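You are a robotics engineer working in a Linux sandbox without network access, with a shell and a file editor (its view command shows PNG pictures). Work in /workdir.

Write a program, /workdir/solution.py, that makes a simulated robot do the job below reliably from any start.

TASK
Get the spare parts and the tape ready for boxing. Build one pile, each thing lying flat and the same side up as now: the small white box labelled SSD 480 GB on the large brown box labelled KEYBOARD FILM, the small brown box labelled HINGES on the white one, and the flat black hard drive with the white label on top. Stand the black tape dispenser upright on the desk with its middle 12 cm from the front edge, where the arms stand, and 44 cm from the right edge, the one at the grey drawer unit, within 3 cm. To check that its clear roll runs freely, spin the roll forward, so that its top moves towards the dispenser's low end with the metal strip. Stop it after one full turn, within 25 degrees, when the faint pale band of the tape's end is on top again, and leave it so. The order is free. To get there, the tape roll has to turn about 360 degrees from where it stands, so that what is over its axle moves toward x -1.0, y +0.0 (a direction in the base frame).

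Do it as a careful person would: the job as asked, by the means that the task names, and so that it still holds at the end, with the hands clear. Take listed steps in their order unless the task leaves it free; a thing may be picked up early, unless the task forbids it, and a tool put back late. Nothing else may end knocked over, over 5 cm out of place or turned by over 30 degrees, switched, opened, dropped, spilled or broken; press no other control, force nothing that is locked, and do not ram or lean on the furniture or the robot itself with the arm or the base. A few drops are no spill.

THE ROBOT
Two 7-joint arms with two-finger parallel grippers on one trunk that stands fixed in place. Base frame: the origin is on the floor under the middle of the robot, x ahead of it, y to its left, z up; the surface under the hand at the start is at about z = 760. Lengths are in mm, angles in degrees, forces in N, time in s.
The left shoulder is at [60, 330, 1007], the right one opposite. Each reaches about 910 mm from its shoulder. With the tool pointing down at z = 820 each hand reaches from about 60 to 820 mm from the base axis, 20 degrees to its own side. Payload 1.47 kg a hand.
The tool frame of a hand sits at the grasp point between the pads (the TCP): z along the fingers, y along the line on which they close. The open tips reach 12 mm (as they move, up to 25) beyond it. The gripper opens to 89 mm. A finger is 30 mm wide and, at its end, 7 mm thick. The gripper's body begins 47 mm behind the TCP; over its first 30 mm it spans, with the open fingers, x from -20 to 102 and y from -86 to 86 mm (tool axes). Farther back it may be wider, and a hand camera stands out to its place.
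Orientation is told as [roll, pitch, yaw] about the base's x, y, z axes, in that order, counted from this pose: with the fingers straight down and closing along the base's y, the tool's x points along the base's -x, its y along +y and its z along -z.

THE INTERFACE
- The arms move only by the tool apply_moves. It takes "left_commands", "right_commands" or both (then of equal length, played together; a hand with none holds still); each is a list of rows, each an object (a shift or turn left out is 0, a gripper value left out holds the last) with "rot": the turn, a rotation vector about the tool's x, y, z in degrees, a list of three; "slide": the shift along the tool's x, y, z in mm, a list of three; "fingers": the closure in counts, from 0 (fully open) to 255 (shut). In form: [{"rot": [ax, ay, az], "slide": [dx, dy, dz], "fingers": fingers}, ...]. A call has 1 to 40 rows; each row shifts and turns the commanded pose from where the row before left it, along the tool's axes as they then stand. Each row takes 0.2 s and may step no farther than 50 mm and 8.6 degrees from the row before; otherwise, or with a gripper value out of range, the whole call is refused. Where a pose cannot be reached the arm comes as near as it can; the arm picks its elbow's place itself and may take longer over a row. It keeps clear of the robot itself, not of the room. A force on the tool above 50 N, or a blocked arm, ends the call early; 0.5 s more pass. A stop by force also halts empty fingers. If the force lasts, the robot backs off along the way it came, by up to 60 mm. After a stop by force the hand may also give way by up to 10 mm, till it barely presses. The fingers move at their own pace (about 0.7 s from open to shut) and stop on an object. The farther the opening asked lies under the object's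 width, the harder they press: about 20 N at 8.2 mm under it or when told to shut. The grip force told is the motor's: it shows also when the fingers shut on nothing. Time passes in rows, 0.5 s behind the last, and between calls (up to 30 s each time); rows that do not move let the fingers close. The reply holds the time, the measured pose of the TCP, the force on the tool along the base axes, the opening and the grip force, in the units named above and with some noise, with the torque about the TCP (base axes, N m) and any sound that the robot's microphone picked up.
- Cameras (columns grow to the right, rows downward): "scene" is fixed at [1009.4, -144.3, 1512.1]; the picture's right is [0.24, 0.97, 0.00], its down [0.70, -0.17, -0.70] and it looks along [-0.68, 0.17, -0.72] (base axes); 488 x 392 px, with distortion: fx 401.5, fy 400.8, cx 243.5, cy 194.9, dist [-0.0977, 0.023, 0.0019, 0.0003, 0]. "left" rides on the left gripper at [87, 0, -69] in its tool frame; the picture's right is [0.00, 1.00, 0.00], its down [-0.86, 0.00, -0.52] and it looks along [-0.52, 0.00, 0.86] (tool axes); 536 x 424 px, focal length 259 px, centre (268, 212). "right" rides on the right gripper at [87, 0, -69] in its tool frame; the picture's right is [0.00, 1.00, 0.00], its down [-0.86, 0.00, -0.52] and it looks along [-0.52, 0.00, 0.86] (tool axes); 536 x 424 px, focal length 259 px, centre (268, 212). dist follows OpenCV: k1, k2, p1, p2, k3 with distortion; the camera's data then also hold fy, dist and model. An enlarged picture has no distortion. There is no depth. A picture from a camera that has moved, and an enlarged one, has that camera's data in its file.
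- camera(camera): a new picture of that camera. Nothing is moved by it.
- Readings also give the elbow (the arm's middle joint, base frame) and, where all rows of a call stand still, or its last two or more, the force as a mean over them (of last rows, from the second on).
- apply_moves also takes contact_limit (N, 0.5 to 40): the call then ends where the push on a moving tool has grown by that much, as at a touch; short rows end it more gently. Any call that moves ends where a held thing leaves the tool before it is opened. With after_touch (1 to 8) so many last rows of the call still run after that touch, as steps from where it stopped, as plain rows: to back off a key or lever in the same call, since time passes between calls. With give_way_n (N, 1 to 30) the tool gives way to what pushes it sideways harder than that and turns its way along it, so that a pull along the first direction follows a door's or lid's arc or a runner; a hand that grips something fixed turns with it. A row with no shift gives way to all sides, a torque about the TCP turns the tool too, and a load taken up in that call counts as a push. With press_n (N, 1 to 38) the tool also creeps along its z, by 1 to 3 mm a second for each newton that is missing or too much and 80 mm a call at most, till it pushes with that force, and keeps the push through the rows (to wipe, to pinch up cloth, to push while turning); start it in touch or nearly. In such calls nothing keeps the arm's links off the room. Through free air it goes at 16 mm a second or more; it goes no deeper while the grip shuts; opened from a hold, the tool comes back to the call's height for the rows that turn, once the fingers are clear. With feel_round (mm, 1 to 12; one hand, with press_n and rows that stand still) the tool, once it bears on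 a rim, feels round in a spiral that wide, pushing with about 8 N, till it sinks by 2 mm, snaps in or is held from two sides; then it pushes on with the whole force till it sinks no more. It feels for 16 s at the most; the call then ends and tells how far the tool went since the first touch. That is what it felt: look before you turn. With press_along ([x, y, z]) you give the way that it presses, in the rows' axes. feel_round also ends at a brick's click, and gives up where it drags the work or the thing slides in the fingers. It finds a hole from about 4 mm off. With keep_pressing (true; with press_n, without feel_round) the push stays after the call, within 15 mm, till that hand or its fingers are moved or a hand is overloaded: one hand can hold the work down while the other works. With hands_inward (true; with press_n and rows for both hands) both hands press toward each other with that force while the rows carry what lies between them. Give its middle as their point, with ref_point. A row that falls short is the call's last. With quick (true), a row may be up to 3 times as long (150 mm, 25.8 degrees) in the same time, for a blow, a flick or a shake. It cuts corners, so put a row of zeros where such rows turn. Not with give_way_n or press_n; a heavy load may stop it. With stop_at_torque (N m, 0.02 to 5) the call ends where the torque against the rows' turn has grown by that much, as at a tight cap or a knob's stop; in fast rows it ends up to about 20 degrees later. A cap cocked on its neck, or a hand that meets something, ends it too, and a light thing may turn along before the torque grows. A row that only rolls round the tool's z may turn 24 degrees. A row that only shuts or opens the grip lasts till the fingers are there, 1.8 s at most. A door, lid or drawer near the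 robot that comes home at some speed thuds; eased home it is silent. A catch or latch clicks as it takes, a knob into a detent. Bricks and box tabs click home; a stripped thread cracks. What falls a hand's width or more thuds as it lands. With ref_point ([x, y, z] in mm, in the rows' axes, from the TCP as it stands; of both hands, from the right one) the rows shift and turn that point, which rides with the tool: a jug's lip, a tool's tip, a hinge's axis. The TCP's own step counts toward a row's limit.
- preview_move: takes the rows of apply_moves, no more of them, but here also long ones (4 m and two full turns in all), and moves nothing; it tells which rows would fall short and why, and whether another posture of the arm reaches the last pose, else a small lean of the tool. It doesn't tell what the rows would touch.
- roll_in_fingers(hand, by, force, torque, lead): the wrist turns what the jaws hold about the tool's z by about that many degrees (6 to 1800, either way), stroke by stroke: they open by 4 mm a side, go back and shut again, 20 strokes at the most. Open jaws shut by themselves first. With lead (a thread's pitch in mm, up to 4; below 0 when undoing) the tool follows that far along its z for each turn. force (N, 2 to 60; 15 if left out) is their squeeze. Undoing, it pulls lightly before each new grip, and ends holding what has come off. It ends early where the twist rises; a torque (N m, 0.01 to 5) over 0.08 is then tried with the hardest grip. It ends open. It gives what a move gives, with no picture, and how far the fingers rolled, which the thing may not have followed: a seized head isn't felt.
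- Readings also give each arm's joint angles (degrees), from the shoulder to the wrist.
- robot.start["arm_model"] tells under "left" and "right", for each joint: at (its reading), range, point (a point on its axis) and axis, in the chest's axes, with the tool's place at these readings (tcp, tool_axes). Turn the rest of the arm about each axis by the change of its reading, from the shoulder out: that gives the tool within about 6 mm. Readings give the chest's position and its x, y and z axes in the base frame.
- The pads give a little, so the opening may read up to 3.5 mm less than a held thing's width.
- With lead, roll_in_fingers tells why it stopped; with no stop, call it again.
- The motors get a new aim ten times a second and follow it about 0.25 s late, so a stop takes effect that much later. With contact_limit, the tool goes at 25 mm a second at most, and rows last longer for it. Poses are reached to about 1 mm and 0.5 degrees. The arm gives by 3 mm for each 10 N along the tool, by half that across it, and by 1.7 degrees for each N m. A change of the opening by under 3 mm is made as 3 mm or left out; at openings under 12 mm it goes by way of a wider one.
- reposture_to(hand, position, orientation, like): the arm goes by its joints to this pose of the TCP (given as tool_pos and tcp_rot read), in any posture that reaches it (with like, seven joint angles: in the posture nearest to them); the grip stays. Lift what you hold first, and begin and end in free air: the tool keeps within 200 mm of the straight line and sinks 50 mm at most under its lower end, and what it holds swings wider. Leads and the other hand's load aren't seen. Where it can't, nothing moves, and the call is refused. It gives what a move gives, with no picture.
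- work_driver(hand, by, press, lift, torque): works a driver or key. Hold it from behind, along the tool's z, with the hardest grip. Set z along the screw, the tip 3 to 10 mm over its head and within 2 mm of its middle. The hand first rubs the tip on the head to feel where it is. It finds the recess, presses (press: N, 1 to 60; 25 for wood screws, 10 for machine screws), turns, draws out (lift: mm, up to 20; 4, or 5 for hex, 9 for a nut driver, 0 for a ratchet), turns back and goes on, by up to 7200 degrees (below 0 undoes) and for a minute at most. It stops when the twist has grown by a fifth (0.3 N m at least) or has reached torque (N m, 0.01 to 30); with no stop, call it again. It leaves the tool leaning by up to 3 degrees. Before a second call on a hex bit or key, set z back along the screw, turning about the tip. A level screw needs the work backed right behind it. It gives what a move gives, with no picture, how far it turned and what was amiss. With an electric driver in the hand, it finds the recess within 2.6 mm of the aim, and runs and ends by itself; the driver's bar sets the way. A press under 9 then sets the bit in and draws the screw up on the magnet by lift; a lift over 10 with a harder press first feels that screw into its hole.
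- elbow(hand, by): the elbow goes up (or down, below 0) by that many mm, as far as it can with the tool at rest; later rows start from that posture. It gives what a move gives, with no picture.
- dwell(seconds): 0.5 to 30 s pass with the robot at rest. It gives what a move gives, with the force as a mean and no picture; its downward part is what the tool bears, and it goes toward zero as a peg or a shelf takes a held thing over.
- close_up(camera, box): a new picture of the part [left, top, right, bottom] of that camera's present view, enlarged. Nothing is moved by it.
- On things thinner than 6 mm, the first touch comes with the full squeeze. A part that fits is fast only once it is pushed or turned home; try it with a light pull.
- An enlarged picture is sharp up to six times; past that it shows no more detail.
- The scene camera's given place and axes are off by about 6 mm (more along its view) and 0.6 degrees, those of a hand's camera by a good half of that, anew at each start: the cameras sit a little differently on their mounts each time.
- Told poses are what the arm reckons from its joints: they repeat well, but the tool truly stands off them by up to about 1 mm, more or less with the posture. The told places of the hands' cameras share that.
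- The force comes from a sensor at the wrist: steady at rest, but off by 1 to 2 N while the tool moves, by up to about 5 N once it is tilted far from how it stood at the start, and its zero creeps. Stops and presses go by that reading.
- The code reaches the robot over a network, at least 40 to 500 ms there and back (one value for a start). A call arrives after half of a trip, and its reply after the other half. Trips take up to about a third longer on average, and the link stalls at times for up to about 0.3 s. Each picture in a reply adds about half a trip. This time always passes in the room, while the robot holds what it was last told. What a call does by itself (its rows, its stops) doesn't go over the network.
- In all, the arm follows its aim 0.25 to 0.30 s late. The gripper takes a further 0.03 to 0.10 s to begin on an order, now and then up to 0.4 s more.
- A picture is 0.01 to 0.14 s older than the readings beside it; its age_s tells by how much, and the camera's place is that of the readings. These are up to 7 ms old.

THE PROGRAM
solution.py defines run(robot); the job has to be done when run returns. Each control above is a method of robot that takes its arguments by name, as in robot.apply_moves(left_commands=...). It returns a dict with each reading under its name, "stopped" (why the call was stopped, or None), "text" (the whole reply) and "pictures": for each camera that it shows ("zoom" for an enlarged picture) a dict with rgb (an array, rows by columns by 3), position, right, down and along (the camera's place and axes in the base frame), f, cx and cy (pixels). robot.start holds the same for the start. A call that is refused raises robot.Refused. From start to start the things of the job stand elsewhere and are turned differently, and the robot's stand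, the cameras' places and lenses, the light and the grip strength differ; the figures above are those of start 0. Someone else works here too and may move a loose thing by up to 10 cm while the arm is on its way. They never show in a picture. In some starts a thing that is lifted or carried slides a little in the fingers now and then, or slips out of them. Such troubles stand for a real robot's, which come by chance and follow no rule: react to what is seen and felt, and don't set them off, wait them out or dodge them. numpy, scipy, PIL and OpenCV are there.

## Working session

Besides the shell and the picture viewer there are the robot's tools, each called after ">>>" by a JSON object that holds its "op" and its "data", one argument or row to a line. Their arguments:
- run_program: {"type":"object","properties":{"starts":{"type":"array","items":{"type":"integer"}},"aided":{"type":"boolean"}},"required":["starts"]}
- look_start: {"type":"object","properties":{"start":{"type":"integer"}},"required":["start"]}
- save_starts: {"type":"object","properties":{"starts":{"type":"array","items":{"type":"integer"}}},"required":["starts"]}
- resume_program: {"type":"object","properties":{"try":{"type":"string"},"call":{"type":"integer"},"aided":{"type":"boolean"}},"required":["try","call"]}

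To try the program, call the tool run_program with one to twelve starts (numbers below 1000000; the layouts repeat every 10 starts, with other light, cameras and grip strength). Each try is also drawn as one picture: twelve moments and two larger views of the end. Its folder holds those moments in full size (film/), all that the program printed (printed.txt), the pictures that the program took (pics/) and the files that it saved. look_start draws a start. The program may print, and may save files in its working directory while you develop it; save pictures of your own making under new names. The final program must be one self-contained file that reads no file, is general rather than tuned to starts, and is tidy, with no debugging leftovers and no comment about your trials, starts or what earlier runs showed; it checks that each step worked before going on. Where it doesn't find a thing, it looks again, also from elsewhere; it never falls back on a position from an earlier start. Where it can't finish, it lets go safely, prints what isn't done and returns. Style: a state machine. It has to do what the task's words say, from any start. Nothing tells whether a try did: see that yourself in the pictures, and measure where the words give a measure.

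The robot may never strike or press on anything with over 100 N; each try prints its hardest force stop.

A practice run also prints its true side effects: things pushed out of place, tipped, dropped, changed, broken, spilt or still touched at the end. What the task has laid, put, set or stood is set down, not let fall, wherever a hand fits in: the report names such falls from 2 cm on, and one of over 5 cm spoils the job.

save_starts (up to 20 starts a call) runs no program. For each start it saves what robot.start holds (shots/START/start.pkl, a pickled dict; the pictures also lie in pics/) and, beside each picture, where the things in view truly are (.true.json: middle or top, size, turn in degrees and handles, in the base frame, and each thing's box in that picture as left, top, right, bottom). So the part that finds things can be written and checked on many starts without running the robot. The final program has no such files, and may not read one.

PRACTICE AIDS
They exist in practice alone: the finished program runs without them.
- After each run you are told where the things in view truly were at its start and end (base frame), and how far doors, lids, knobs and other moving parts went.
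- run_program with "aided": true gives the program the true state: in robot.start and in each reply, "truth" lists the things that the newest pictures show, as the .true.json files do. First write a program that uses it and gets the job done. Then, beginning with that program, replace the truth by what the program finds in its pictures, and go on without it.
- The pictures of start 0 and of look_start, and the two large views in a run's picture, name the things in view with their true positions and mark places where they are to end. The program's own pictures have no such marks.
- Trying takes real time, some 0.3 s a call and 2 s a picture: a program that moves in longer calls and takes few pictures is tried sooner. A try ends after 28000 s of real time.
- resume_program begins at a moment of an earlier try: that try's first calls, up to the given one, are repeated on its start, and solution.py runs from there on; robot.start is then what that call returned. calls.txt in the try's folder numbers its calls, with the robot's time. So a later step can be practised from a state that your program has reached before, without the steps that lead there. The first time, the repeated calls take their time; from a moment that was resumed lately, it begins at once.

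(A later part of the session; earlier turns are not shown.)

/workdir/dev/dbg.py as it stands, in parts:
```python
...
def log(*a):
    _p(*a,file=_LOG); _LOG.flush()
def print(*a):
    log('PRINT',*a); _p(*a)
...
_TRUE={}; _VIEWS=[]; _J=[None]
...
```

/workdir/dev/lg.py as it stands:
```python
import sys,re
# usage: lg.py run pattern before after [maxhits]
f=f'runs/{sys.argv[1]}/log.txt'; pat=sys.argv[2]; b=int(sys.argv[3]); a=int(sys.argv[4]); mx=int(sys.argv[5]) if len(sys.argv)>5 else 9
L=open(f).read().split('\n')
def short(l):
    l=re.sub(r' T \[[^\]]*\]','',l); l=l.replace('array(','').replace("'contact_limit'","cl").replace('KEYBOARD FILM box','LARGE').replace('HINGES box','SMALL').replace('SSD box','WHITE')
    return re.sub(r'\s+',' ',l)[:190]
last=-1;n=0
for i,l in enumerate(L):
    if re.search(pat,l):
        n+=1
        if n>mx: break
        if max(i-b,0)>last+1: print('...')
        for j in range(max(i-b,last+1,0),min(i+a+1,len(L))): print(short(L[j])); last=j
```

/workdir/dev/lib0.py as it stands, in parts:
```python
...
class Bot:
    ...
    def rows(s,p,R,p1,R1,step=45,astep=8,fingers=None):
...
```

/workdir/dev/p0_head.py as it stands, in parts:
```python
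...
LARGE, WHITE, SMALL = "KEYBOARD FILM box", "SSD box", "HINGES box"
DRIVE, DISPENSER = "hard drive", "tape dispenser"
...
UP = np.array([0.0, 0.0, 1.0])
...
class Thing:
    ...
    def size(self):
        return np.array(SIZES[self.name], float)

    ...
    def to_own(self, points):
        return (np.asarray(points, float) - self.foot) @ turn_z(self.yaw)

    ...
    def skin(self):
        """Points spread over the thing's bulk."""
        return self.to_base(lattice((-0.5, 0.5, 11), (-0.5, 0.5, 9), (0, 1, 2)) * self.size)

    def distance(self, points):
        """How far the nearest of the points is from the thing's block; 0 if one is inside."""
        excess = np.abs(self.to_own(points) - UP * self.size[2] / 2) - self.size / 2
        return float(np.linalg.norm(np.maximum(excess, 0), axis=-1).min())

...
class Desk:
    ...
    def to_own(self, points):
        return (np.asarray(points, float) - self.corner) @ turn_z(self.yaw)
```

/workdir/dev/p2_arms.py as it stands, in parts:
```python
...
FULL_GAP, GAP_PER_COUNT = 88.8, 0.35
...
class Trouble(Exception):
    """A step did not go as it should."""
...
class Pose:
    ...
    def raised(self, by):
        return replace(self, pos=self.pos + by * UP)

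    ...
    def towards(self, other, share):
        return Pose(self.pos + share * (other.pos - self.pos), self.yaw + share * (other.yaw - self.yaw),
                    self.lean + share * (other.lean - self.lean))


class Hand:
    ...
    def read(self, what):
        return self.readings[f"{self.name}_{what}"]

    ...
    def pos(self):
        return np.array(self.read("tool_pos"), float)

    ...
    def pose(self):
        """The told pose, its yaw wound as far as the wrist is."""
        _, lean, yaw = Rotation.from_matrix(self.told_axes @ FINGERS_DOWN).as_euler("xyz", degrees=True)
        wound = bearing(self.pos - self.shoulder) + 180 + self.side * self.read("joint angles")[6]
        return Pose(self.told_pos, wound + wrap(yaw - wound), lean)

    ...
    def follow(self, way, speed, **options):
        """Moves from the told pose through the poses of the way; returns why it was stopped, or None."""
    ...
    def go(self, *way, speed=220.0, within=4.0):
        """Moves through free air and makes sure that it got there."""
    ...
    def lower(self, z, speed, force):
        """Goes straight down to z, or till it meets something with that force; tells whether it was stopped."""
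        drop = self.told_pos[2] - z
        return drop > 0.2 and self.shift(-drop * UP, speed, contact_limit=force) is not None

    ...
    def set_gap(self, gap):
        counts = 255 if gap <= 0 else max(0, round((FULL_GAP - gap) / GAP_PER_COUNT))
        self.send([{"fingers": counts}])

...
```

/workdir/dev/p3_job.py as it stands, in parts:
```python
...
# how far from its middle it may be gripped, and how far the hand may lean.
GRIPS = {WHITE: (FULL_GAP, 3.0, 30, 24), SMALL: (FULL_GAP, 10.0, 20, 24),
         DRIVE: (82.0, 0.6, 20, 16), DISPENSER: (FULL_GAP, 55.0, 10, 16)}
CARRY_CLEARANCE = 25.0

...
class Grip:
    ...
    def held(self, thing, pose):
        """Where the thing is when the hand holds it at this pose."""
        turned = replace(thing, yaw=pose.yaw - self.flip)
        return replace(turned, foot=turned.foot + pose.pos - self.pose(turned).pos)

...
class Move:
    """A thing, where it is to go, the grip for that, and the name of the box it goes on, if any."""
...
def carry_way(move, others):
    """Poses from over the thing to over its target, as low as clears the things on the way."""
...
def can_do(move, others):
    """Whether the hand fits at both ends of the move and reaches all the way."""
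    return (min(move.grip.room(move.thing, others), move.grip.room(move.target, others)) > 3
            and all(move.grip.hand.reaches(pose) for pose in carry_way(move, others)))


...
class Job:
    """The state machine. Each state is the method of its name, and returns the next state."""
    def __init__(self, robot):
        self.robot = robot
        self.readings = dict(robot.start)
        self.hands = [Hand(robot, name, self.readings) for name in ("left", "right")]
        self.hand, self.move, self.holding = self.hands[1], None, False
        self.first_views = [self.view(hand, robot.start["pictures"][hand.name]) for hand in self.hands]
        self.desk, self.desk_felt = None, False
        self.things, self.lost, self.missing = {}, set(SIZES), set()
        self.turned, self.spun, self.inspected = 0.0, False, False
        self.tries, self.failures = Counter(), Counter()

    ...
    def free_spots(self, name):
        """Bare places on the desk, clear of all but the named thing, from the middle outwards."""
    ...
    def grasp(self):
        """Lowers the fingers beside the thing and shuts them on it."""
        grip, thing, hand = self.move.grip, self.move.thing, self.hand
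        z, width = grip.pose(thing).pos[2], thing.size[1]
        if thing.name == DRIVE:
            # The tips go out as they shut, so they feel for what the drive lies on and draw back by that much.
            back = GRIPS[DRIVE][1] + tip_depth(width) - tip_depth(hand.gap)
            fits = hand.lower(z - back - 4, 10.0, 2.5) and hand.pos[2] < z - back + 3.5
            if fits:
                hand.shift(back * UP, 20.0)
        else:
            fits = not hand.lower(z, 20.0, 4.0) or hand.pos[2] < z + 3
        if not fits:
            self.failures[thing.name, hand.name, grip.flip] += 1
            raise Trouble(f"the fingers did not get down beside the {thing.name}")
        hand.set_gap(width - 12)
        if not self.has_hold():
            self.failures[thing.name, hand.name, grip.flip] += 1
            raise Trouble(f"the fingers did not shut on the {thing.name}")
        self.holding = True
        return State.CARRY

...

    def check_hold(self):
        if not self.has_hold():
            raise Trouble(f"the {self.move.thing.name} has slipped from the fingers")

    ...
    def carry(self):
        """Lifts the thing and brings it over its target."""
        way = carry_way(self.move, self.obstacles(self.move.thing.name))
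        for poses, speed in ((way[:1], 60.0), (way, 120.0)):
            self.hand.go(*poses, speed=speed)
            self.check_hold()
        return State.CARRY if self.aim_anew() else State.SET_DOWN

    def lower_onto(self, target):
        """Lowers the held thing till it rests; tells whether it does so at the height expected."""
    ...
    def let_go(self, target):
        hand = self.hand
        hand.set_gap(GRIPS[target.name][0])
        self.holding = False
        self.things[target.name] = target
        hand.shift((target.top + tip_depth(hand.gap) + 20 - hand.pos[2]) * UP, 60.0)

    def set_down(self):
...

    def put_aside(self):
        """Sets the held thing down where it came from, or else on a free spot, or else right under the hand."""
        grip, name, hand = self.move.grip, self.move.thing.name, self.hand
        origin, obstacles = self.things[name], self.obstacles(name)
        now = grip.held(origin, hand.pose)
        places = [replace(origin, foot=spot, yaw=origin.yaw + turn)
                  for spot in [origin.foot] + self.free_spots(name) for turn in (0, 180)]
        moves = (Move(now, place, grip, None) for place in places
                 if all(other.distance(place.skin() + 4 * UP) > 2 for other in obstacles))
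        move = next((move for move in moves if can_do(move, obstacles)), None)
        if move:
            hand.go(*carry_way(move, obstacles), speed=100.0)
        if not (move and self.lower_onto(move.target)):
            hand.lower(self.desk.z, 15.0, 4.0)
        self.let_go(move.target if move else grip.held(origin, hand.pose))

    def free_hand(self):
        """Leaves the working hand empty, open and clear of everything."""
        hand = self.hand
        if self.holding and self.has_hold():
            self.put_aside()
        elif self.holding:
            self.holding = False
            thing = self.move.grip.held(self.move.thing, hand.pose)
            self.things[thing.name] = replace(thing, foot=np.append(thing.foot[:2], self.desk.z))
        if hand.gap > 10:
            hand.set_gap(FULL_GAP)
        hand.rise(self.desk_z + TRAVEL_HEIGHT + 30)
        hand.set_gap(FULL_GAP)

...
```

```bash
cd /workdir; for f in runs/*/log.txt; do n=$(grep -c "PRINT.*left the tool" $f); if [ $n -gt 0 ]; then echo "== $f"; python3 dev/lg.py $(basename $(dirname $f)) 'PRINT.*left the tool' 4 0 | grep -v STATE | cut -c1-170; fi; done
```

```text
== runs/008_start33/log.txt
...
 TRUE moved tape dispenser ([ 604., -197., 810.]), 0.0, 0) -> ([ 604., -198., 843.]), 0.0, 0)
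 mv r 5 t 310.9 [606.5, -197.8, 864.9] [0.0, 0.2, -179.9] F [0.2, 0.7, -6.0] gap 74.0 21.5 q [ 150 -34 -128 102 -31 59 34] 
 TRUE moved tape dispenser ([ 604., -198., 843.]), 0.0, 0) -> ([ 563., -276., 814.]), 10.0, 6)
 mv r 8 t 313.6 [540.6, -274.6, 869.2] [0.2, 0.9, -179.6] F [-0.2, 2.6, 0.1] gap 62.4 0.9 q [ 128 -18 -119 122 -22 50 22] stopped in row 6 (right hand): the held thing le
PRINT CARRY: the right hand was stopped: stopped in row 6 (right hand): the held thing left the tool; the commanded pose is now the measured one
...
 mv l 2 t 344.4 [479.3, -190.9, 783.5] [0.2, 16.0, 75.6] F [-0.2, -1.0, 0.7] gap 82.1 0.0 q [ 72 52 -34 82 51 54 -86] 
 mv l 1 88 t 345.7 [479.5, -190.7, 783.5] [0.4, 16.0, 75.6] F [0.2, -0.3, 0.7] gap 69.9 22.3 q [ 72 52 -34 82 51 54 -86] 
 mv l 13 t 347.8 [479.8, -190.0, 837.4] [0.3, 16.0, 75.6] F [-0.2, -0.3, 0.1] gap 58.1 0.1 q [ 72 47 -36 81 47 58 -82] stopped in row 6 (left hand): the held thing left t
PRINT CARRY: the left hand was stopped: stopped in row 6 (left hand): the held thing left the tool; the commanded pose is now the measured one
== runs/010_start40/log.txt
...
 TRUE moved SMALL ([499., 322., 780.]), 165.0, 0) -> ([499., 321., 804.]), 165.0, 0)
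 mv l 5 t 112.5 [498.2, 321.0, 809.4] [-0.1, 0.0, 165.2] F [-0.3, 0.2, -1.2] gap 73.6 28.5 q [ 6 9 -5 135 1 36 -14] 
 TRUE moved SMALL ([499., 321., 804.]), 165.0, 0) -> ([473., 176., 780.]), 177.0, 0)
 mv l 18 t 115.2 [465.8, 132.3, 869.1] [0.2, 0.2, 179.8] F [-0.1, -0.1, 0.2] gap 62.7 0.0 q [ 21 4 5 130 0 46 26] stopped in row 11 (left hand): the held thing left the t
PRINT CARRY: the left hand was stopped: stopped in row 11 (left hand): the held thing left the tool; the commanded pose is now the measured one
== runs/010_start47/log.txt
...
 TRUE moved hard drive ([ 457., -137., 764.]), 74.0, 0) -> ([ 457., -138., 837.]), 74.0, 0)
 mv r 9 t 148.3 [451.6, -156.6, 856.7] [0.0, 15.9, -106.1] F [-0.6, 1.1, -0.7] gap 70.0 27.8 q [ 29 -3 -9 143 24 32 -73] 
 TRUE moved hard drive ([ 457., -138., 837.]), 74.0, 0) -> ([ 478., -130., 764.]), 31.0, 0)
 mv r 18 t 150.3 [493.0, -55.6, 855.0] [-0.3, 15.7, -138.9] F [0.1, 1.1, 0.3] gap 58.1 0.0 q [ 36 9 -4 132 8 24 -16] stopped in row 7 (right hand): the held thing left th
PRINT CARRY: the right hand was stopped: stopped in row 7 (right hand): the held thing left the tool; the commanded pose is now the measured one
== runs/010_start48/log.txt
...
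 mv l 2 t 140.0 [395.7, -127.8, 779.5] [0.1, 0.1, 124.9] F [0.1, 0.2, -0.5] gap 81.9 0.0 q [ 29 36 28 104 -23 46 14] 
 mv l 1 88 t 141.1 [395.7, -127.9, 779.8] [0.0, 0.1, 124.9] F [0.1, 0.2, -0.1] gap 69.9 28.3 q [ 29 36 28 104 -23 46 14] 
 mv l 5 t 142.8 [396.3, -128.9, 804.4] [-0.3, -0.2, 124.4] F [0.3, 0.2, -0.4] gap 58.0 0.0 q [ 28 34 29 103 -22 49 12] stopped in row 5 (left hand): the held thing left t
PRINT CARRY: the left hand was stopped: stopped in row 5 (left hand): the held thing left the tool; the commanded pose is now the measured one
```

```bash
cd /workdir; ls runs; ls runs/010_start40; cat runs/010_start40/calls.txt | head -20; ls -la --time-style=full-iso runs/010_start4*/log.txt
```

```text
002_start9
003_start9
004_start9
005_start9
006_start20
006_start21
006_start22
006_start23
006_start24
006_start25
006_start26
006_start27
006_start28
006_start29
007_start0
008_start30
008_start31
008_start32
008_start33
008_start34
008_start35
008_start36
008_start37
008_start38
008_start39
009_start5
010_start40
010_start41
010_start42
010_start43
010_start44
010_start45
010_start46
010_start47
010_start48
010_start49
calls.txt
film
film.png
log.txt
pics
printed.txt
solution.py
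views.pkl
1 3.5 s apply_moves
2 6.3 s reposture_to
3 9.8 s apply_moves
4 12.5 s reposture_to
5 13.4 s apply_moves
6 13.5 s camera
7 15.8 s apply_moves
8 16.0 s camera
9 18.7 s apply_moves
10 18.9 s camera
11 22.4 s apply_moves
12 22.6 s camera
13 25.9 s apply_moves
14 26.8 s apply_moves
15 26.9 s camera
16 29.2 s apply_moves
17 29.4 s camera
18 32.1 s apply_moves
19 32.2 s camera
20 35.8 s apply_moves
-rw-r--r-- 1 agent agent 36128 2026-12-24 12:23:45.145017681 +0000 runs/010_start40/log.txt
-rw-r--r-- 1 agent agent 32830 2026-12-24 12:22:59.292868073 +0000 runs/010_start41/log.txt
-rw-r--r-- 1 agent agent 32692 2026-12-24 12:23:09.512868446 +0000 runs/010_start42/log.txt
-rw-r--r-- 1 agent agent 34300 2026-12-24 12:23:55.769833208 +0000 runs/010_start43/log.txt
-rw-r--r-- 1 agent agent 32916 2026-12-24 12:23:42.467711950 +0000 runs/010_start44/log.txt
-rw-r--r-- 1 agent agent 33048 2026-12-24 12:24:06.194113796 +0000 runs/010_start45/log.txt
-rw-r--r-- 1 agent agent 32256 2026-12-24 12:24:19.973886055 +0000 runs/010_start46/log.txt
-rw-r--r-- 1 agent agent 41452 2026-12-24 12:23:59.326821936 +0000 runs/010_start47/log.txt
-rw-r--r-- 1 agent agent 35780 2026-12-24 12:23:25.036869014 +0000 runs/010_start48/log.txt
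-rw-r--r-- 1 agent agent 32851 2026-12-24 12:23:12.266448311 +0000 runs/010_start49/log.txt
```

```bash
cd /workdir; cat > dev/t_force.py <<'E'
import sys,re,glob,collections,numpy as np
D=collections.defaultdict(list)
for f in sorted(glob.glob('runs/010_*/log.txt')+glob.glob('runs/008_*/log.txt')):
    L=open(f).read().split('\n'); name=None; st=None; mv=[]
    for l in L:
        m=re.match(r'\s+move (\w+)',l)
        if m: name=m.group(1)
        if l.startswith('STATE'):
            if st=='grasp' and len(mv)>1: F0=mv[-2]; Fa=Fapp
            if st=='approach' and mv: Fapp=mv[-1]
            if st=='carry' and 'set_down' in l: D[name].append(np.r_[mv[0]-Fa,mv[-1]-Fa])
            st=l.split()[1]; mv=[]
        m=re.search(r' F \[([^\]]*)\] T \[([^\]]*)\]',l)
        if m and ' mv ' in l: mv.append(np.array([float(x) for x in m.group(1).split(',')]))
np.set_printoptions(suppress=True,precision=1,linewidth=200)
for k,v in D.items():
    v=np.array(v); print(k,len(v),'mean',v.mean(0),'min',v.min(0),'max',v.max(0))
E
python3 dev/t_force.py; python3 dev/lg.py 008_start33 'PRINT.*left the tool' 2 14 1 | cut -c1-170
```

```text
SSD 20 mean [-0.  -0.  -0.8  0.   0.1 -0.8] min [-0.5 -0.4 -1.4 -0.3 -0.4 -1.1] max [ 0.4  0.4 -0.4  0.4  0.5 -0.3]
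HINGES 19 mean [ 0.   0.  -1.4 -0.1  0.  -1.3] min [-0.3 -0.5 -1.9 -0.5 -0.4 -1.7] max [ 1.1  0.7 -1.1  0.5  0.8 -1. ]
hard 18 mean [ 0.1  0.  -1.  -0.   0.1 -1. ] min [-0.3 -0.5 -1.3 -0.6 -0.4 -2. ] max [ 0.5  0.5 -0.8  1.1  1.1 -0.5]
tape 20 mean [ 0.   0.1 -7.  -0.   0.1 -6.5] min [-0.3 -0.3 -7.4 -0.5 -2.4 -7.4] max [ 0.6  0.8 -6.5  0.3  0.8  1.5]
...
 TRUE moved tape dispenser ([ 604., -198., 843.]), 0.0, 0) -> ([ 563., -276., 814.]), 10.0, 6)
 mv r 8 t 313.6 [540.6, -274.6, 869.2] [0.2, 0.9, -179.6] F [-0.2, 2.6, 0.1] gap 62.4 0.9 q [ 128 -18 -119 122 -22 50 22] stopped in row 6 (right hand): the held thing le
PRINT CARRY: the right hand was stopped: stopped in row 6 (right hand): the held thing left the tool; the commanded pose is now the measured one
STATE recover t 313.6
 TRUE moved tape dispenser ([ 563., -276., 814.]), 10.0, 6) -> ([ 562., -271., 810.]), 10.0, 0)
 mv r 1 0 t 315.4 [540.3, -276.2, 868.7] [0.1, 0.8, -179.6] F [0.5, 0.7, 0.7] gap 88.3 0.1 q [ 128 -18 -119 122 -22 50 22] 
 mv r 6 t 317.6 [540.7, -276.5, 965.0] [0.1, 0.9, -179.6] F [0.4, 0.4, 0.4] gap 88.3 0.0 q [ 118 -6 -110 115 -7 62 11] 
 mv r 1 0 t 318.8 [540.7, -276.4, 965.0] [0.1, 0.8, -179.6] F [0.5, 0.5, 0.9] gap 88.3 0.0 q [ 118 -6 -110 115 -7 62 11] 
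 mv r 1 t 320.0 [540.7, -275.1, 971.1] [-0.2, -0.1, 180.0] F [0.2, 0.5, 0.7] gap 88.3 0.1 q [ 119 -7 -110 113 -7 65 12] 
 confirm tape dispenser [ 553.8 -270.8 760.1] -11 err [-8.2 0.2 0.6] -20.7 q 0.10 like 0.20
 find tape dispenser [ 563.6 -271.4 760.1] 10 err [ 1.6 -0.4 0.6] 0.0 q 0.99
STATE choose t 320.0
 move hard drive [ 480.6 -190.4 760.1] 76 -> [602.9 28. 867.1] 172 left 0 0.0 16 room 9.0 cpu 0.0
STATE approach t 320.0
 mv r 16 t 325.3 [400.1, -520.8, 1079.8] [0.0, -24.9, 73.1] F [0.6, 0.8, 1.0] gap 88.3 0.0 q [ 90 14 -140 110 30 95 55] 
 mv l 29 t 332.6 [480.5, -189.9, 933.8] [0.2, 16.2, 76.7] F [-0.2, -0.4, 0.3] gap 88.8 0.1 q [ 74 41 -40 76 42 68 -76] 
 mv l 1 19 t 333.9 [480.8, -189.8, 933.8] [0.1, 16.1, 76.6] F [-0.1, -0.2, 0.4] gap 82.1 0.1 q [ 74 41 -40 76 42 68 -76] 
```

```bash
cd /workdir; python3 - <<'E'
import re
p='dev/p3_job.py'; s=open(p).read()
s=s.replace('''GRIPS = {WHITE: (FULL_GAP, 3.0, 30, 24), SMALL: (FULL_GAP, 10.0, 20, 24),
         DRIVE: (82.0, 0.6, 20, 16), DISPENSER: (FULL_GAP, 55.0, 10, 16)}
''','''GRIPS = {WHITE: (FULL_GAP, 3.0, 30, 24), SMALL: (FULL_GAP, 16.0, 20, 24),
         DRIVE: (82.0, 0.6, 20, 16), DISPENSER: (FULL_GAP, 55.0, 10, 16)}
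WEIGHTS = {WHITE: 0.8, SMALL: 1.4, DRIVE: 1.0, DISPENSER: 7.0}
''')
s=s.replace('''        self.hand, self.move, self.holding = self.hands[1], None, False
''','''        self.hand, self.move, self.holding, self.tare = self.hands[1], None, False, 0.0
''')
s=s.replace('''        z, width = grip.pose(thing).pos[2], thing.size[1]
        if thing.name == DRIVE:''','''        z, width = grip.pose(thing).pos[2], thing.size[1]
        self.tare = hand.read("ft_force")[2]
        if thing.name == DRIVE:''')
s=s.replace('''    def check_hold(self):
''','''    def load_touches(self):
        """Whether something other than the hand bears the load, or pushes it up."""
        return self.hand.read("ft_force")[2] - self.tare + WEIGHTS[self.move.thing.name] > 3.5

    def check_hold(self):
''')
s=s.replace('''            self.hand.go(*poses, speed=speed)
            self.check_hold()
''','''            self.hand.go(*poses, speed=speed)
            self.check_hold()
            if self.load_touches():
                raise Trouble(f"the {self.move.thing.name} does not hang free in the fingers")
''')
old=s[s.index('    def put_aside(self):'):s.index('    def free_hand(self):')]
new='''    def under_hand(self):
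        """The load's place if it came straight down on the desk."""
        thing = self.move.grip.held(self.move.thing, self.hand.pose)
        return replace(thing, foot=np.append(thing.foot[:2], self.desk.z))

    def put_aside(self):
        """Sets the load down: where it stands already, or where it came from, or on a free spot."""
        grip, name, hand = self.move.grip, self.move.thing.name, self.hand
        origin, obstacles = self.things[name], self.obstacles(name)

        def vacant(place):
            return all(other.distance(place.skin() + 4 * UP) > 2 for other in obstacles)

        move = None
        if not (self.load_touches() and vacant(self.under_hand())):
            places = [replace(origin, foot=spot, yaw=origin.yaw + turn)
                      for spot in [origin.foot] + self.free_spots(name) for turn in (0, 180)]
            moves = (Move(grip.held(origin, hand.pose), place, grip, None) for place in filter(vacant, places))
            move = next((move for move in moves if can_do(move, obstacles)), None)
        if move:
            extra = 20.0 * self.load_touches()
            hand.go(*(pose.raised(extra) for pose in carry_way(move, obstacles)), speed=100.0)
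        hand.lower(self.desk.z, 12.0, 3.0)
        self.let_go(move.target if move else self.under_hand())

'''
s=s.replace(old,new)
s=s.replace('''            self.holding = False
            thing = self.move.grip.held(self.move.thing, hand.pose)
            self.things[thing.name] = replace(thing, foot=np.append(thing.foot[:2], self.desk.z))
''','''            self.holding = False
            self.things[self.move.thing.name] = self.under_hand()
''')
open(p,'w').write(s)
E
cat > dev/fault.py <<'E'

# ---- fault injection (development only)
_carry0=Job.carry; _DONE=set(); _RNG=[None]
def _carry(s):
    name=s.move.thing.name
    if _RNG[0] is None: _RNG[0]=np.random.default_rng(int(abs(sum(s.robot.start['left_joint angles']))*1000+s.robot.start['pictures']['left']['rgb'].astype(float).sum())%2**31)
    rng=_RNG[0]
    if name in _DONE or name==DISPENSER or s.move.base is None: return _carry0(s)
    _DONE.add(name)
    way=carry_way(s.move,s.obstacles(name)); h=s.hand
    h.go(way[0],speed=60.0); s.check_hold()
    edge=s.things[LARGE if name==WHITE or rng.random()<0.6 else WHITE]
    d=rng.uniform(0,45)
    def out(p):
        o=np.abs(edge.to_own(s.move.grip.held(s.move.thing,p).foot)[:2])-edge.size[:2]/2
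        return o.max()
    fine=[a.towards(b,t) for a,b in zip(way,way[1:]) for t in (0,.25,.5,.75)]
    k=next((i for i,p in enumerate(fine) if out(p)<d),len(fine)-1)
    send0=h.send
    def send(rows,**o):
        rows[-2 if len(rows)>1 else -1]['fingers']=max(0,round((FULL_GAP-s.move.thing.size[1]-7)/GAP_PER_COUNT)); return send0(rows,**o)
    h.send=send
    h.follow(fine[:k+1:4]+[fine[k]],120.0)
    h.send=send0
    h.send([{}]*3)
    log('FAULT',name,'edge',edge.name,'d %.0f'%out(fine[k]),'true',_TRUE.get(name))
    h.set_gap(s.move.thing.size[1]-12)
    raise Trouble('injected slip')
Job.carry=_carry
E
cat > dev/build.sh <<'E'
cd /workdir; cat dev/p0_head.py dev/p1_vision.py dev/p2_arms.py dev/p3_job.py > solution.py
if [ "$1" = dbg ]; then cat dev/dbg.py >> solution.py; fi
if [ -n "$2" ]; then cat dev/$2.py >> solution.py; fi
python3 -m py_compile solution.py
E
sh dev/build.sh dbg fault
```

```text
(no output)
```

>>> {"op": "run_program", "data": {
  "starts": [50,51,52,53,54,55,56,57,58,59],
  "aided": true
}}

```text
start 50: the program ran to its end; ended at 279 s after 194 calls; force stops 0; side effects: spares was dropped, not set down; picture: runs/011_start50/film.png
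truly, at the start (base frame, mm): tape roll middle [598.0, -176.0, 828.0], turned to -0.0 degrees (shut 0.0, open 360.0); spares box middle [431.0, 209.0, 771.0], turned -176.0 degrees; spares box middle [443.0, -1.0, 782.0], turned -170.0 degrees; spares box middle [499.0, 322.0, 780.0], turned 166.0 degrees; hard drive middle [423.0, -326.0, 764.0], turned 79.0 degrees; tape dispenser middle [586.0, -176.0, 810.0], turned -90.0 degrees; bare desk edge top [475.0, -40.0, 760.0], turned -90.0 degrees; opened laptop middle [717.0, -543.0, 769.0], turned -100.0 degrees; laptop lid middle [839.0, -565.0, 866.0], turned to 108.5 degrees (shut 0.0, open 130.0); touchpad bracket middle [748.0, 2.0, 762.0], turned -94.0 degrees
truly, at the end (base frame, mm): tape roll middle [484.0, -296.0, 828.0], turned to 360.2 degrees (shut 0.0, open 360.0); spares box middle [436.0, 113.0, 771.0], turned -174.0 degrees; spares box middle [443.0, -1.0, 782.0], turned -170.0 degrees; spares box middle [499.0, 322.0, 780.0], turned 166.0 degrees; hard drive middle [431.0, -381.0, 764.0], turned 83.0 degrees; tape dispenser middle [472.0, -296.0, 810.0], turned -90.0 degrees; bare desk edge top [475.0, -40.0, 760.0], turned -90.0 degrees; laptop fan middle [699.0, -448.0, 772.0], turned to -0.0 degrees (shut 0.0, open 360.0); opened laptop middle [717.0, -543.0, 769.0], turned -100.0 degrees; microfibre cloth middle [718.0, 518.0, 763.0], its own corners [[629.0, 600.0, 763.0], [636.0, 434.0, 763.0], [802.0, 438.0, 763.0], [796.0, 604.0, 763.0]], 100% lying open
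truly, parts that move: tape roll turns from 0 (shut) to 360 (open) degrees: -0 at the start, -0 to 360.2 on the way, 360.2 at the end; laptop lid turns from 0 (shut) to 130 (open) degrees: 108.5 at the start, 108.5 to 108.5 on the way, 108.5 at the end; top tower drawer slides from 0 (shut) to 95 (open) mm: 0 at the start, 0 to 0 on the way, 0 at the end; fourth tower drawer slides from 0 (shut) to 95 (open) mm: 0 at the start, 0 to 0 on the way, 0 at the end; laptop fan turns from 0 (shut) to 360 (open) degrees: -0 at the start, -0 to -0 on the way, -0 at the end
CARRY: injected slip
CARRY: the right hand was stopped: stopped in row 7 (right hand): the held thing left the tool; the commanded pose is now the measured one
The tape dispenser or a thing near it is not where it was; planning anew.
CARRY: the tape dispenser does not hang free in the fingers
Not done: the SSD box is not on the KEYBOARD FILM box; the HINGES box is not on the SSD box; the hard drive is not on the HINGES box.

start 51: the program ran to its end; ended at 231 s after 158 calls; force stops 0; side effects: none; picture: runs/011_start51/film.png
truly, at the start (base frame, mm): tape roll middle [577.0, -178.0, 828.0], turned to -0.0 degrees (shut 0.0, open 360.0); spares box middle [534.0, 331.0, 771.0], turned -159.0 degrees; spares box middle [593.0, -30.0, 782.0], turned 10.0 degrees; spares box middle [402.0, 328.0, 780.0], turned -74.0 degrees; hard drive middle [393.0, -190.0, 764.0], turned -120.0 degrees; tape dispenser middle [565.0, -178.0, 810.0], turned -90.0 degrees; bare desk edge top [475.0, -40.0, 760.0], turned -90.0 degrees; opened laptop middle [717.0, -543.0, 769.0], turned -100.0 degrees; laptop fan middle [699.0, -448.0, 772.0], turned to -0.0 degrees (shut 0.0, open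 360.0); laptop lid middle [839.0, -565.0, 866.0], turned to 108.5 degrees (shut 0.0, open 130.0)
truly, at the end (base frame, mm): tape roll middle [482.0, -299.0, 828.0], turned to 361.8 degrees (shut 0.0, open 360.0); spares box middle [576.0, 70.0, 792.0], turned -170.0 degrees; spares box middle [593.0, -30.0, 782.0], turned 10.0 degrees; spares box middle [402.0, 328.0, 780.0], turned -74.0 degrees; hard drive middle [393.0, -190.0, 764.0], turned -120.0 degrees; tape dispenser middle [470.0, -299.0, 810.0], turned -90.0 degrees; bare desk edge top [475.0, -40.0, 760.0], turned -90.0 degrees; laptop fan middle [699.0, -448.0, 772.0], turned to -0.0 degrees (shut 0.0, open 360.0); opened laptop middle [717.0, -543.0, 769.0], turned -100.0 degrees
truly, parts that move: tape roll turns from 0 (shut) to 360 (open) degrees: -0 at the start, -4.8 to 361.8 on the way, 361.8 at the end; laptop fan turns from 0 (shut) to 360 (open) degrees: -0 at the start, -0 to -0 on the way, -0 at the end; laptop lid turns from 0 (shut) to 130 (open) degrees: 108.5 at the start, 108.5 to 108.5 on the way, 108.5 at the end; top tower drawer slides from 0 (shut) to 95 (open) mm: 0 at the start, 0 to 0 on the way, 0 at the end; fourth tower drawer slides from 0 (shut) to 95 (open) mm: 0 at the start, 0 to 0 on the way, 0 at the end; second tower drawer slides from 0 (shut) to 95 (open) mm: 56 at the start, 56 to 56 on the way, 56 at the end; third tower drawer slides from 0 (shut) to 95 (open) mm: 0 at the start, 0 to 0 on the way, 0 at the end
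CARRY: injected slip
The tape dispenser or a thing near it is not where it was; planning anew.
Not done: the SSD box is not on the KEYBOARD FILM box; the HINGES box is not on the SSD box; the hard drive is not on the HINGES box.

start 52: the program ran to its end; ended at 603 s after 303 calls; force stops 0; side effects: none; picture: runs/011_start52/film.png
truly, at the start (base frame, mm): tape roll middle [616.0, -265.0, 828.0], turned to -0.0 degrees (shut 0.0, open 360.0); spares box middle [499.0, 329.0, 771.0], turned 27.0 degrees; spares box middle [584.0, -2.0, 782.0], turned -88.0 degrees; spares box middle [448.0, 82.0, 780.0], turned 111.0 degrees; hard drive middle [404.0, -213.0, 764.0], turned 47.0 degrees; tape dispenser middle [604.0, -265.0, 810.0], turned -90.0 degrees; bare desk edge top [475.0, -90.0, 760.0], turned -90.0 degrees
truly, at the end (base frame, mm): tape roll middle [483.0, -349.0, 828.0], turned to 360.3 degrees (shut 0.0, open 360.0); spares box middle [546.0, 134.0, 800.0], turned 61.0 degrees; spares box middle [584.0, -2.0, 782.0], turned -88.0 degrees; spares box middle [448.0, 82.0, 780.0], turned 111.0 degrees; hard drive middle [404.0, -213.0, 764.0], turned 47.0 degrees; tape dispenser middle [471.0, -349.0, 810.0], turned -90.0 degrees; bare desk edge top [475.0, -90.0, 760.0], turned -90.0 degrees; laptop fan middle [699.0, -498.0, 772.0], turned to -0.0 degrees (shut 0.0, open 360.0); opened laptop middle [717.0, -593.0, 769.0], turned -100.0 degrees
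truly, parts that move: tape roll turns from 0 (shut) to 360 (open) degrees: -0 at the start, -0.6 to 360.3 on the way, 360.3 at the end; laptop fan turns from 0 (shut) to 360 (open) degrees: -0 at the start, -0 to -0 on the way, -0 at the end; laptop lid turns from 0 (shut) to 130 (open) degrees: 108.5 at the start, 108.5 to 108.5 on the way, 108.5 at the end; top tower drawer slides from 0 (shut) to 95 (open) mm: 0 at the start, 0 to 0 on the way, 0 at the end; fourth tower drawer slides from 0 (shut) to 95 (open) mm: 0 at the start, 0 to 0 on the way, 0 at the end; third tower drawer slides from 0 (shut) to 95 (open) mm: 0 at the start, 0 to 0 on the way, 0 at the end
CARRY: injected slip
The SSD box or a thing near it is not where it was; planning anew.
GRASP: the fingers did not shut on the SSD box
The SSD box or a thing near it is not where it was; planning anew.
The SSD box or a thing near it is not where it was; planning anew.
The SSD box or a thing near it is not where it was; planning anew.
The SSD box or a thing near it is not where it was; planning anew.
The SSD box or a thing near it is not where it was; planning anew.
Not done: the SSD box is not on the KEYBOARD FILM box; the HINGES box is not on the SSD box; the hard drive is not on the HINGES box.

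start 53: the program ran to its end; ended at 481 s after 311 calls; force stops 0; side effects: spares tipped; picture: runs/011_start53/film.png
truly, at the start (base frame, mm): tape roll middle [616.0, -197.0, 828.0], turned to -0.0 degrees (shut 0.0, open 360.0); spares box middle [580.0, 377.0, 771.0], turned -53.0 degrees; spares box middle [597.0, 26.0, 782.0], turned 172.0 degrees; spares box middle [432.0, 144.0, 780.0], turned 98.0 degrees; hard drive middle [481.0, -191.0, 764.0], turned -15.0 degrees; tape dispenser middle [604.0, -197.0, 810.0], turned -90.0 degrees; bare desk edge top [525.0, -40.0, 760.0], turned -90.0 degrees; opened laptop middle [767.0, -543.0, 769.0], turned -100.0 degrees; laptop fan middle [749.0, -448.0, 772.0], turned to -0.0 degrees (shut 0.0, open 360.0)
truly, at the end (base frame, mm): tape roll middle [532.0, -298.0, 828.0], turned to 359.9 degrees (shut 0.0, open 360.0); spares box middle [597.0, 26.0, 816.0], turned -7.0 degrees; spares box middle [597.0, 26.0, 782.0], turned 172.0 degrees; spares box middle [596.0, 25.0, 847.0], turned 173.0 degrees; hard drive middle [594.0, 25.0, 871.0], turned -98.0 degrees; tape dispenser middle [520.0, -298.0, 810.0], turned -90.0 degrees; bare desk edge top [525.0, -40.0, 760.0], turned -90.0 degrees
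truly, parts that move: tape roll turns from 0 (shut) to 360 (open) degrees: -0 at the start, -0.3 to 359.9 on the way, 359.9 at the end; laptop fan turns from 0 (shut) to 360 (open) degrees: -0 at the start, -0 to -0 on the way, -0 at the end; laptop lid turns from 0 (shut) to 130 (open) degrees: 108.5 at the start, 108.5 to 108.5 on the way, 108.5 at the end; top tower drawer slides from 0 (shut) to 95 (open) mm: 0 at the start, 0 to 0 on the way, 0 at the end; fourth tower drawer slides from 0 (shut) to 95 (open) mm: 0 at the start, 0 to 0 on the way, 0 at the end
CARRY: injected slip
The HINGES box or a thing near it is not where it was; planning anew.
CARRY: injected slip
CARRY: the left hand was stopped: stopped in row 5 (left hand): the held thing left the tool; the commanded pose is now the measured one
CARRY: injected slip
The job is done.

start 54: the program ran to its end; ended at 304 s after 200 calls; force stops 0; side effects: none; picture: runs/011_start54/film.png
truly, at the start (base frame, mm): tape roll middle [709.0, -230.0, 828.0], turned to -0.0 degrees (shut 0.0, open 360.0); spares box middle [637.0, 337.0, 771.0], turned -11.0 degrees; spares box middle [548.0, -30.0, 782.0], turned 83.0 degrees; spares box middle [588.0, 182.0, 780.0], turned 145.0 degrees; hard drive middle [537.0, -220.0, 764.0], turned 156.0 degrees; tape dispenser middle [697.0, -230.0, 810.0], turned -90.0 degrees
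truly, at the end (base frame, mm): tape roll middle [709.0, -230.0, 828.0], turned to -0.0 degrees (shut 0.0, open 360.0); spares box middle [582.0, 111.0, 814.0], turned -64.0 degrees; spares box middle [548.0, -30.0, 782.0], turned 83.0 degrees; spares box middle [588.0, 182.0, 780.0], turned 145.0 degrees; hard drive middle [542.0, -487.0, 764.0], turned -180.0 degrees; tape dispenser middle [697.0, -230.0, 810.0], turned -90.0 degrees
truly, parts that move: tape roll turns from 0 (shut) to 360 (open) degrees: -0 at the start, -0 to -0 on the way, -0 at the end; laptop fan turns from 0 (shut) to 360 (open) degrees: -0 at the start, -0 to -0 on the way, -0 at the end; laptop lid turns from 0 (shut) to 130 (open) degrees: 108.5 at the start, 108.5 to 108.5 on the way, 108.5 at the end; top tower drawer slides from 0 (shut) to 95 (open) mm: 0 at the start, 0 to 0 on the way, 0 at the end
CARRY: injected slip
CHECK_PLACE: the left hand cannot reach that high
RECOVER: the left hand cannot reach that high
RECOVER: the left hand cannot reach that high
RECOVER: the left hand cannot reach that high
RECOVER: the left hand cannot reach that high
RECOVER: the left hand cannot reach that high
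RECOVER: the left hand cannot reach that high
RECOVER: the left hand cannot reach that high
RECOVER: the left hand cannot reach that high
RECOVER: the left hand cannot reach that high
RECOVER: the left hand cannot reach that high
RECOVER: the left hand cannot reach that high
RECOVER: the left hand cannot reach that high
RECOVER: the left hand cannot reach that high
RECOVER: the left hand cannot reach that high
RECOVER: the left hand cannot reach that high
RECOVER: the left hand cannot reach that high
RECOVER: the left hand cannot reach that high
RECOVER: the left hand cannot reach that high
Not done: the SSD box is not on the KEYBOARD FILM box; the HINGES box is not on the SSD box; the hard drive is not on the HINGES box; the tape dispenser is not at its place; the roll has not made its one turn.

start 55: the program ran to its end; ended at 510 s after 290 calls; force stops 0; side effects: spares tipped; spares was dropped, not set down; picture: runs/011_start55/film.png
truly, at the start (base frame, mm): tape roll middle [710.0, -157.0, 828.0], turned to -0.0 degrees (shut 0.0, open 360.0); spares box middle [522.0, 332.0, 771.0], turned 151.0 degrees; spares box middle [693.0, 28.0, 782.0], turned 67.0 degrees; spares box middle [519.0, 77.0, 780.0], turned -133.0 degrees; hard drive middle [550.0, -199.0, 764.0], turned 165.0 degrees; tape dispenser middle [698.0, -157.0, 810.0], turned -90.0 degrees; bare desk edge top [575.0, -40.0, 760.0], turned -90.0 degrees
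truly, at the end (base frame, mm): tape roll middle [583.0, -307.0, 828.0], turned to 362.7 degrees (shut 0.0, open 360.0); spares box middle [696.0, 23.0, 816.0], turned 159.0 degrees; spares box middle [693.0, 26.0, 782.0], turned 67.0 degrees; spares box middle [585.0, 29.0, 807.0], turned 174.0 degrees; hard drive middle [550.0, -199.0, 764.0], turned 165.0 degrees; tape dispenser middle [571.0, -307.0, 810.0], turned -90.0 degrees; bare desk edge top [575.0, -40.0, 760.0], turned -90.0 degrees
truly, parts that move: tape roll turns from 0 (shut) to 360 (open) degrees: -0 at the start, -1.3 to 362.7 on the way, 362.7 at the end; laptop fan turns from 0 (shut) to 360 (open) degrees: -0 at the start, -0 to -0 on the way, -0 at the end; laptop lid turns from 0 (shut) to 130 (open) degrees: 108.5 at the start, 108.5 to 108.5 on the way, 108.5 at the end; top tower drawer slides from 0 (shut) to 95 (open) mm: 0 at the start, 0 to 0 on the way, 0 at the end; fourth tower drawer slides from 0 (shut) to 95 (open) mm: 0 at the start, 0 to 0 on the way, 0 at the end
CARRY: injected slip
The SSD box or a thing near it is not where it was; planning anew.
The SSD box or a thing near it is not where it was; planning anew.
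CARRY: injected slip
Not done: the HINGES box is not on the SSD box; the hard drive is not on the HINGES box.

start 56: the program ran to its end; ended at 572 s after 345 calls; force stops 0; side effects: none; picture: runs/011_start56/film.png
truly, at the start (base frame, mm): tape roll middle [669.0, -275.0, 828.0], turned to -0.0 degrees (shut 0.0, open 360.0); spares box middle [626.0, 235.0, 771.0], turned -53.0 degrees; spares box middle [601.0, 30.0, 782.0], turned 35.0 degrees; spares box middle [465.0, 220.0, 780.0], turned 41.0 degrees; hard drive middle [468.0, -224.0, 764.0], turned 57.0 degrees; tape dispenser middle [657.0, -275.0, 810.0], turned -90.0 degrees; bare desk edge top [525.0, -90.0, 760.0], turned -90.0 degrees
truly, at the end (base frame, mm): tape roll middle [533.0, -350.0, 828.0], turned to 362.8 degrees (shut 0.0, open 360.0); spares box middle [610.0, 162.0, 800.0], turned -16.0 degrees; spares box middle [601.0, 30.0, 782.0], turned 35.0 degrees; spares box middle [465.0, 220.0, 780.0], turned 41.0 degrees; hard drive middle [468.0, -224.0, 764.0], turned 57.0 degrees; tape dispenser middle [521.0, -350.0, 810.0], turned -90.0 degrees; bare desk edge top [525.0, -90.0, 760.0], turned -90.0 degrees
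truly, parts that move: tape roll turns from 0 (shut) to 360 (open) degrees: -0 at the start, -0 to 362.8 on the way, 362.8 at the end; laptop fan turns from 0 (shut) to 360 (open) degrees: -0 at the start, -0 to -0 on the way, -0 at the end; laptop lid turns from 0 (shut) to 130 (open) degrees: 108.5 at the start, 108.5 to 108.5 on the way, 108.5 at the end; second tower drawer slides from 0 (shut) to 95 (open) mm: 56 at the start, 56 to 56 on the way, 56 at the end
CARRY: injected slip
The SSD box or a thing near it is not where it was; planning anew.
The SSD box or a thing near it is not where it was; planning anew.
The SSD box or a thing near it is not where it was; planning anew.
The SSD box or a thing near it is not where it was; planning anew.
The SSD box or a thing near it is not where it was; planning anew.
The SSD box or a thing near it is not where it was; planning anew.
The SSD box or a thing near it is not where it was; planning anew.
The tape dispenser or a thing near it is not where it was; planning anew.
The tape dispenser or a thing near it is not where it was; planning anew.
Not done: the SSD box is not on the KEYBOARD FILM box; the HINGES box is not on the SSD box; the hard drive is not on the HINGES box.

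start 57: the program ran to its end; ended at 220 s after 151 calls; force stops 0; side effects: none; picture: runs/011_start57/film.png
truly, at the start (base frame, mm): tape roll middle [605.0, -186.0, 828.0], turned to -0.0 degrees (shut 0.0, open 360.0); spares box middle [515.0, 426.0, 771.0], turned 54.0 degrees; spares box middle [588.0, 119.0, 782.0], turned -19.0 degrees; spares box middle [402.0, 122.0, 780.0], turned 30.0 degrees; hard drive middle [456.0, -137.0, 764.0], turned -17.0 degrees; tape dispenser middle [593.0, -186.0, 810.0], turned -90.0 degrees; bare desk edge top [475.0, 10.0, 760.0], turned -90.0 degrees; opened laptop middle [717.0, -493.0, 769.0], turned -100.0 degrees; laptop fan middle [699.0, -398.0, 772.0], turned to -0.0 degrees (shut 0.0, open 360.0); laptop lid middle [839.0, -515.0, 866.0], turned to 108.5 degrees (shut 0.0, open 130.0); touchpad bracket middle [748.0, 52.0, 762.0], turned -94.0 degrees
truly, at the end (base frame, mm): tape roll middle [483.0, -249.0, 828.0], turned to 361.5 degrees (shut 0.0, open 360.0); spares box middle [555.0, 259.0, 771.0], turned -8.0 degrees; spares box middle [588.0, 119.0, 782.0], turned -19.0 degrees; spares box middle [402.0, 122.0, 780.0], turned 30.0 degrees; hard drive middle [456.0, -137.0, 764.0], turned -17.0 degrees; tape dispenser middle [471.0, -249.0, 810.0], turned -90.0 degrees; bare desk edge top [475.0, 10.0, 760.0], turned -90.0 degrees; opened laptop middle [717.0, -493.0, 769.0], turned -100.0 degrees; laptop fan middle [699.0, -398.0, 772.0], turned to -0.0 degrees (shut 0.0, open 360.0)
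truly, parts that move: tape roll turns from 0 (shut) to 360 (open) degrees: -0 at the start, -0.8 to 361.5 on the way, 361.5 at the end; laptop fan turns from 0 (shut) to 360 (open) degrees: -0 at the start, -0 to -0 on the way, -0 at the end; laptop lid turns from 0 (shut) to 130 (open) degrees: 108.5 at the start, 108.5 to 108.5 on the way, 108.5 at the end; top tower drawer slides from 0 (shut) to 95 (open) mm: 0 at the start, 0 to 0 on the way, 0 at the end; fourth tower drawer slides from 0 (shut) to 95 (open) mm: 0 at the start, 0 to 0 on the way, 0 at the end; third tower drawer slides from 0 (shut) to 95 (open) mm: 0 at the start, 0 to 0 on the way, 0 at the end; bottom tower drawer slides from 0 (shut) to 95 (open) mm: 0 at the start, 0 to 0 on the way, 0 at the end
CARRY: injected slip
Not done: the SSD box is not on the KEYBOARD FILM box; the HINGES box is not on the SSD box; the hard drive is not on the HINGES box.

start 58: the program ran to its end; ended at 352 s after 236 calls; force stops 0; side effects: spares tipped; picture: runs/011_start58/film.png
truly, at the start (base frame, mm): tape roll middle [585.0, -186.0, 828.0], turned to -0.0 degrees (shut 0.0, open 360.0); spares box middle [574.0, 466.0, 771.0], turned 83.0 degrees; spares box middle [580.0, 50.0, 782.0], turned -90.0 degrees; spares box middle [432.0, 82.0, 780.0], turned 61.0 degrees; hard drive middle [395.0, -129.0, 764.0], turned -146.0 degrees; tape dispenser middle [573.0, -186.0, 810.0], turned -90.0 degrees; bare desk edge top [475.0, 10.0, 760.0], turned -90.0 degrees; old toothbrush middle [760.0, -143.0, 773.0], turned 37.0 degrees; screw tray middle [813.0, 260.0, 776.0], turned -109.0 degrees; laptop fan middle [699.0, -398.0, 772.0], turned to -0.0 degrees (shut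 0.0, open 360.0); touchpad bracket middle [748.0, 52.0, 762.0], turned -94.0 degrees; keyboard ribbon middle [818.0, -85.0, 772.0], its own corners [[768.0, -72.0, 765.0], [768.0, -96.0, 769.0], [868.0, -99.0, 770.0], [870.0, -75.0, 770.0]], 100% lying open; vibration motor middle [836.0, 214.0, 767.0], turned -177.0 degrees
truly, at the end (base frame, mm): tape roll middle [484.0, -247.0, 828.0], turned to 361.5 degrees (shut 0.0, open 360.0); spares box middle [579.0, 50.0, 816.0], turned 90.0 degrees; spares box middle [580.0, 50.0, 782.0], turned -90.0 degrees; spares box middle [447.0, 85.0, 797.0], turned 78.0 degrees; hard drive middle [395.0, -129.0, 764.0], turned -146.0 degrees; tape dispenser middle [472.0, -247.0, 810.0], turned -90.0 degrees; bare desk edge top [475.0, 10.0, 760.0], turned -90.0 degrees; opened laptop middle [717.0, -493.0, 769.0], turned -100.0 degrees; laptop fan middle [699.0, -398.0, 772.0], turned to -0.0 degrees (shut 0.0, open 360.0)
truly, parts that move: tape roll turns from 0 (shut) to 360 (open) degrees: -0 at the start, -0.8 to 361.5 on the way, 361.5 at the end; laptop fan turns from 0 (shut) to 360 (open) degrees: -0 at the start, -0 to -0 on the way, -0 at the end; laptop lid turns from 0 (shut) to 130 (open) degrees: 108.5 at the start, 108.5 to 108.5 on the way, 108.5 at the end; top tower drawer slides from 0 (shut) to 95 (open) mm: 0 at the start, 0 to 0 on the way, 0 at the end; fourth tower drawer slides from 0 (shut) to 95 (open) mm: 0 at the start, 0 to 0 on the way, 0 at the end; third tower drawer slides from 0 (shut) to 95 (open) mm: 0 at the start, 0 to 0 on the way, 0 at the end
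CARRY: injected slip
CARRY: injected slip
Not done: the HINGES box is not on the SSD box; the hard drive is not on the HINGES box.

start 59: the program ran to its end; ended at 454 s after 263 calls; force stops 0; side effects: spares tipped; picture: runs/011_start59/film.png
truly, at the start (base frame, mm): tape roll middle [534.0, -187.0, 828.0], turned to -0.0 degrees (shut 0.0, open 360.0); spares box middle [649.0, 316.0, 771.0], turned 91.0 degrees; spares box middle [642.0, 43.0, 782.0], turned 93.0 degrees; spares box middle [537.0, 378.0, 780.0], turned 25.0 degrees; hard drive middle [492.0, 53.0, 764.0], turned 172.0 degrees; tape dispenser middle [522.0, -187.0, 810.0], turned -90.0 degrees; bare desk edge top [525.0, -40.0, 760.0], turned -90.0 degrees
truly, at the end (base frame, mm): tape roll middle [533.0, -299.0, 828.0], turned to 362.0 degrees (shut 0.0, open 360.0); spares box middle [644.0, 41.0, 816.0], turned 93.0 degrees; spares box middle [642.0, 42.0, 782.0], turned 93.0 degrees; spares box middle [607.0, 189.0, 804.0], turned 60.0 degrees; hard drive middle [492.0, 53.0, 764.0], turned 172.0 degrees; tape dispenser middle [521.0, -299.0, 810.0], turned -90.0 degrees; bare desk edge top [525.0, -40.0, 760.0], turned -90.0 degrees
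truly, parts that move: tape roll turns from 0 (shut) to 360 (open) degrees: -0 at the start, -0.6 to 362 on the way, 362 at the end; laptop fan turns from 0 (shut) to 360 (open) degrees: -0 at the start, -0 to -0 on the way, -0 at the end; laptop lid turns from 0 (shut) to 130 (open) degrees: 108.5 at the start, 108.5 to 108.5 on the way, 108.5 at the end; top tower drawer slides from 0 (shut) to 95 (open) mm: 0 at the start, 0 to 0 on the way, 0 at the end; third tower drawer slides from 0 (shut) to 95 (open) mm: 0 at the start, 0 to 0 on the way, 0 at the end; fourth tower drawer slides from 0 (shut) to 95 (open) mm: 0 at the start, 0 to 0 on the way, 0 at the end; bottom tower drawer slides from 0 (shut) to 95 (open) mm: 0 at the start, 0 to 0 on the way, 0 at the end
CARRY: injected slip
The SSD box or a thing near it is not where it was; planning anew.
CARRY: injected slip
Not done: the HINGES box is not on the SSD box; the hard drive is not on the HINGES box.
```

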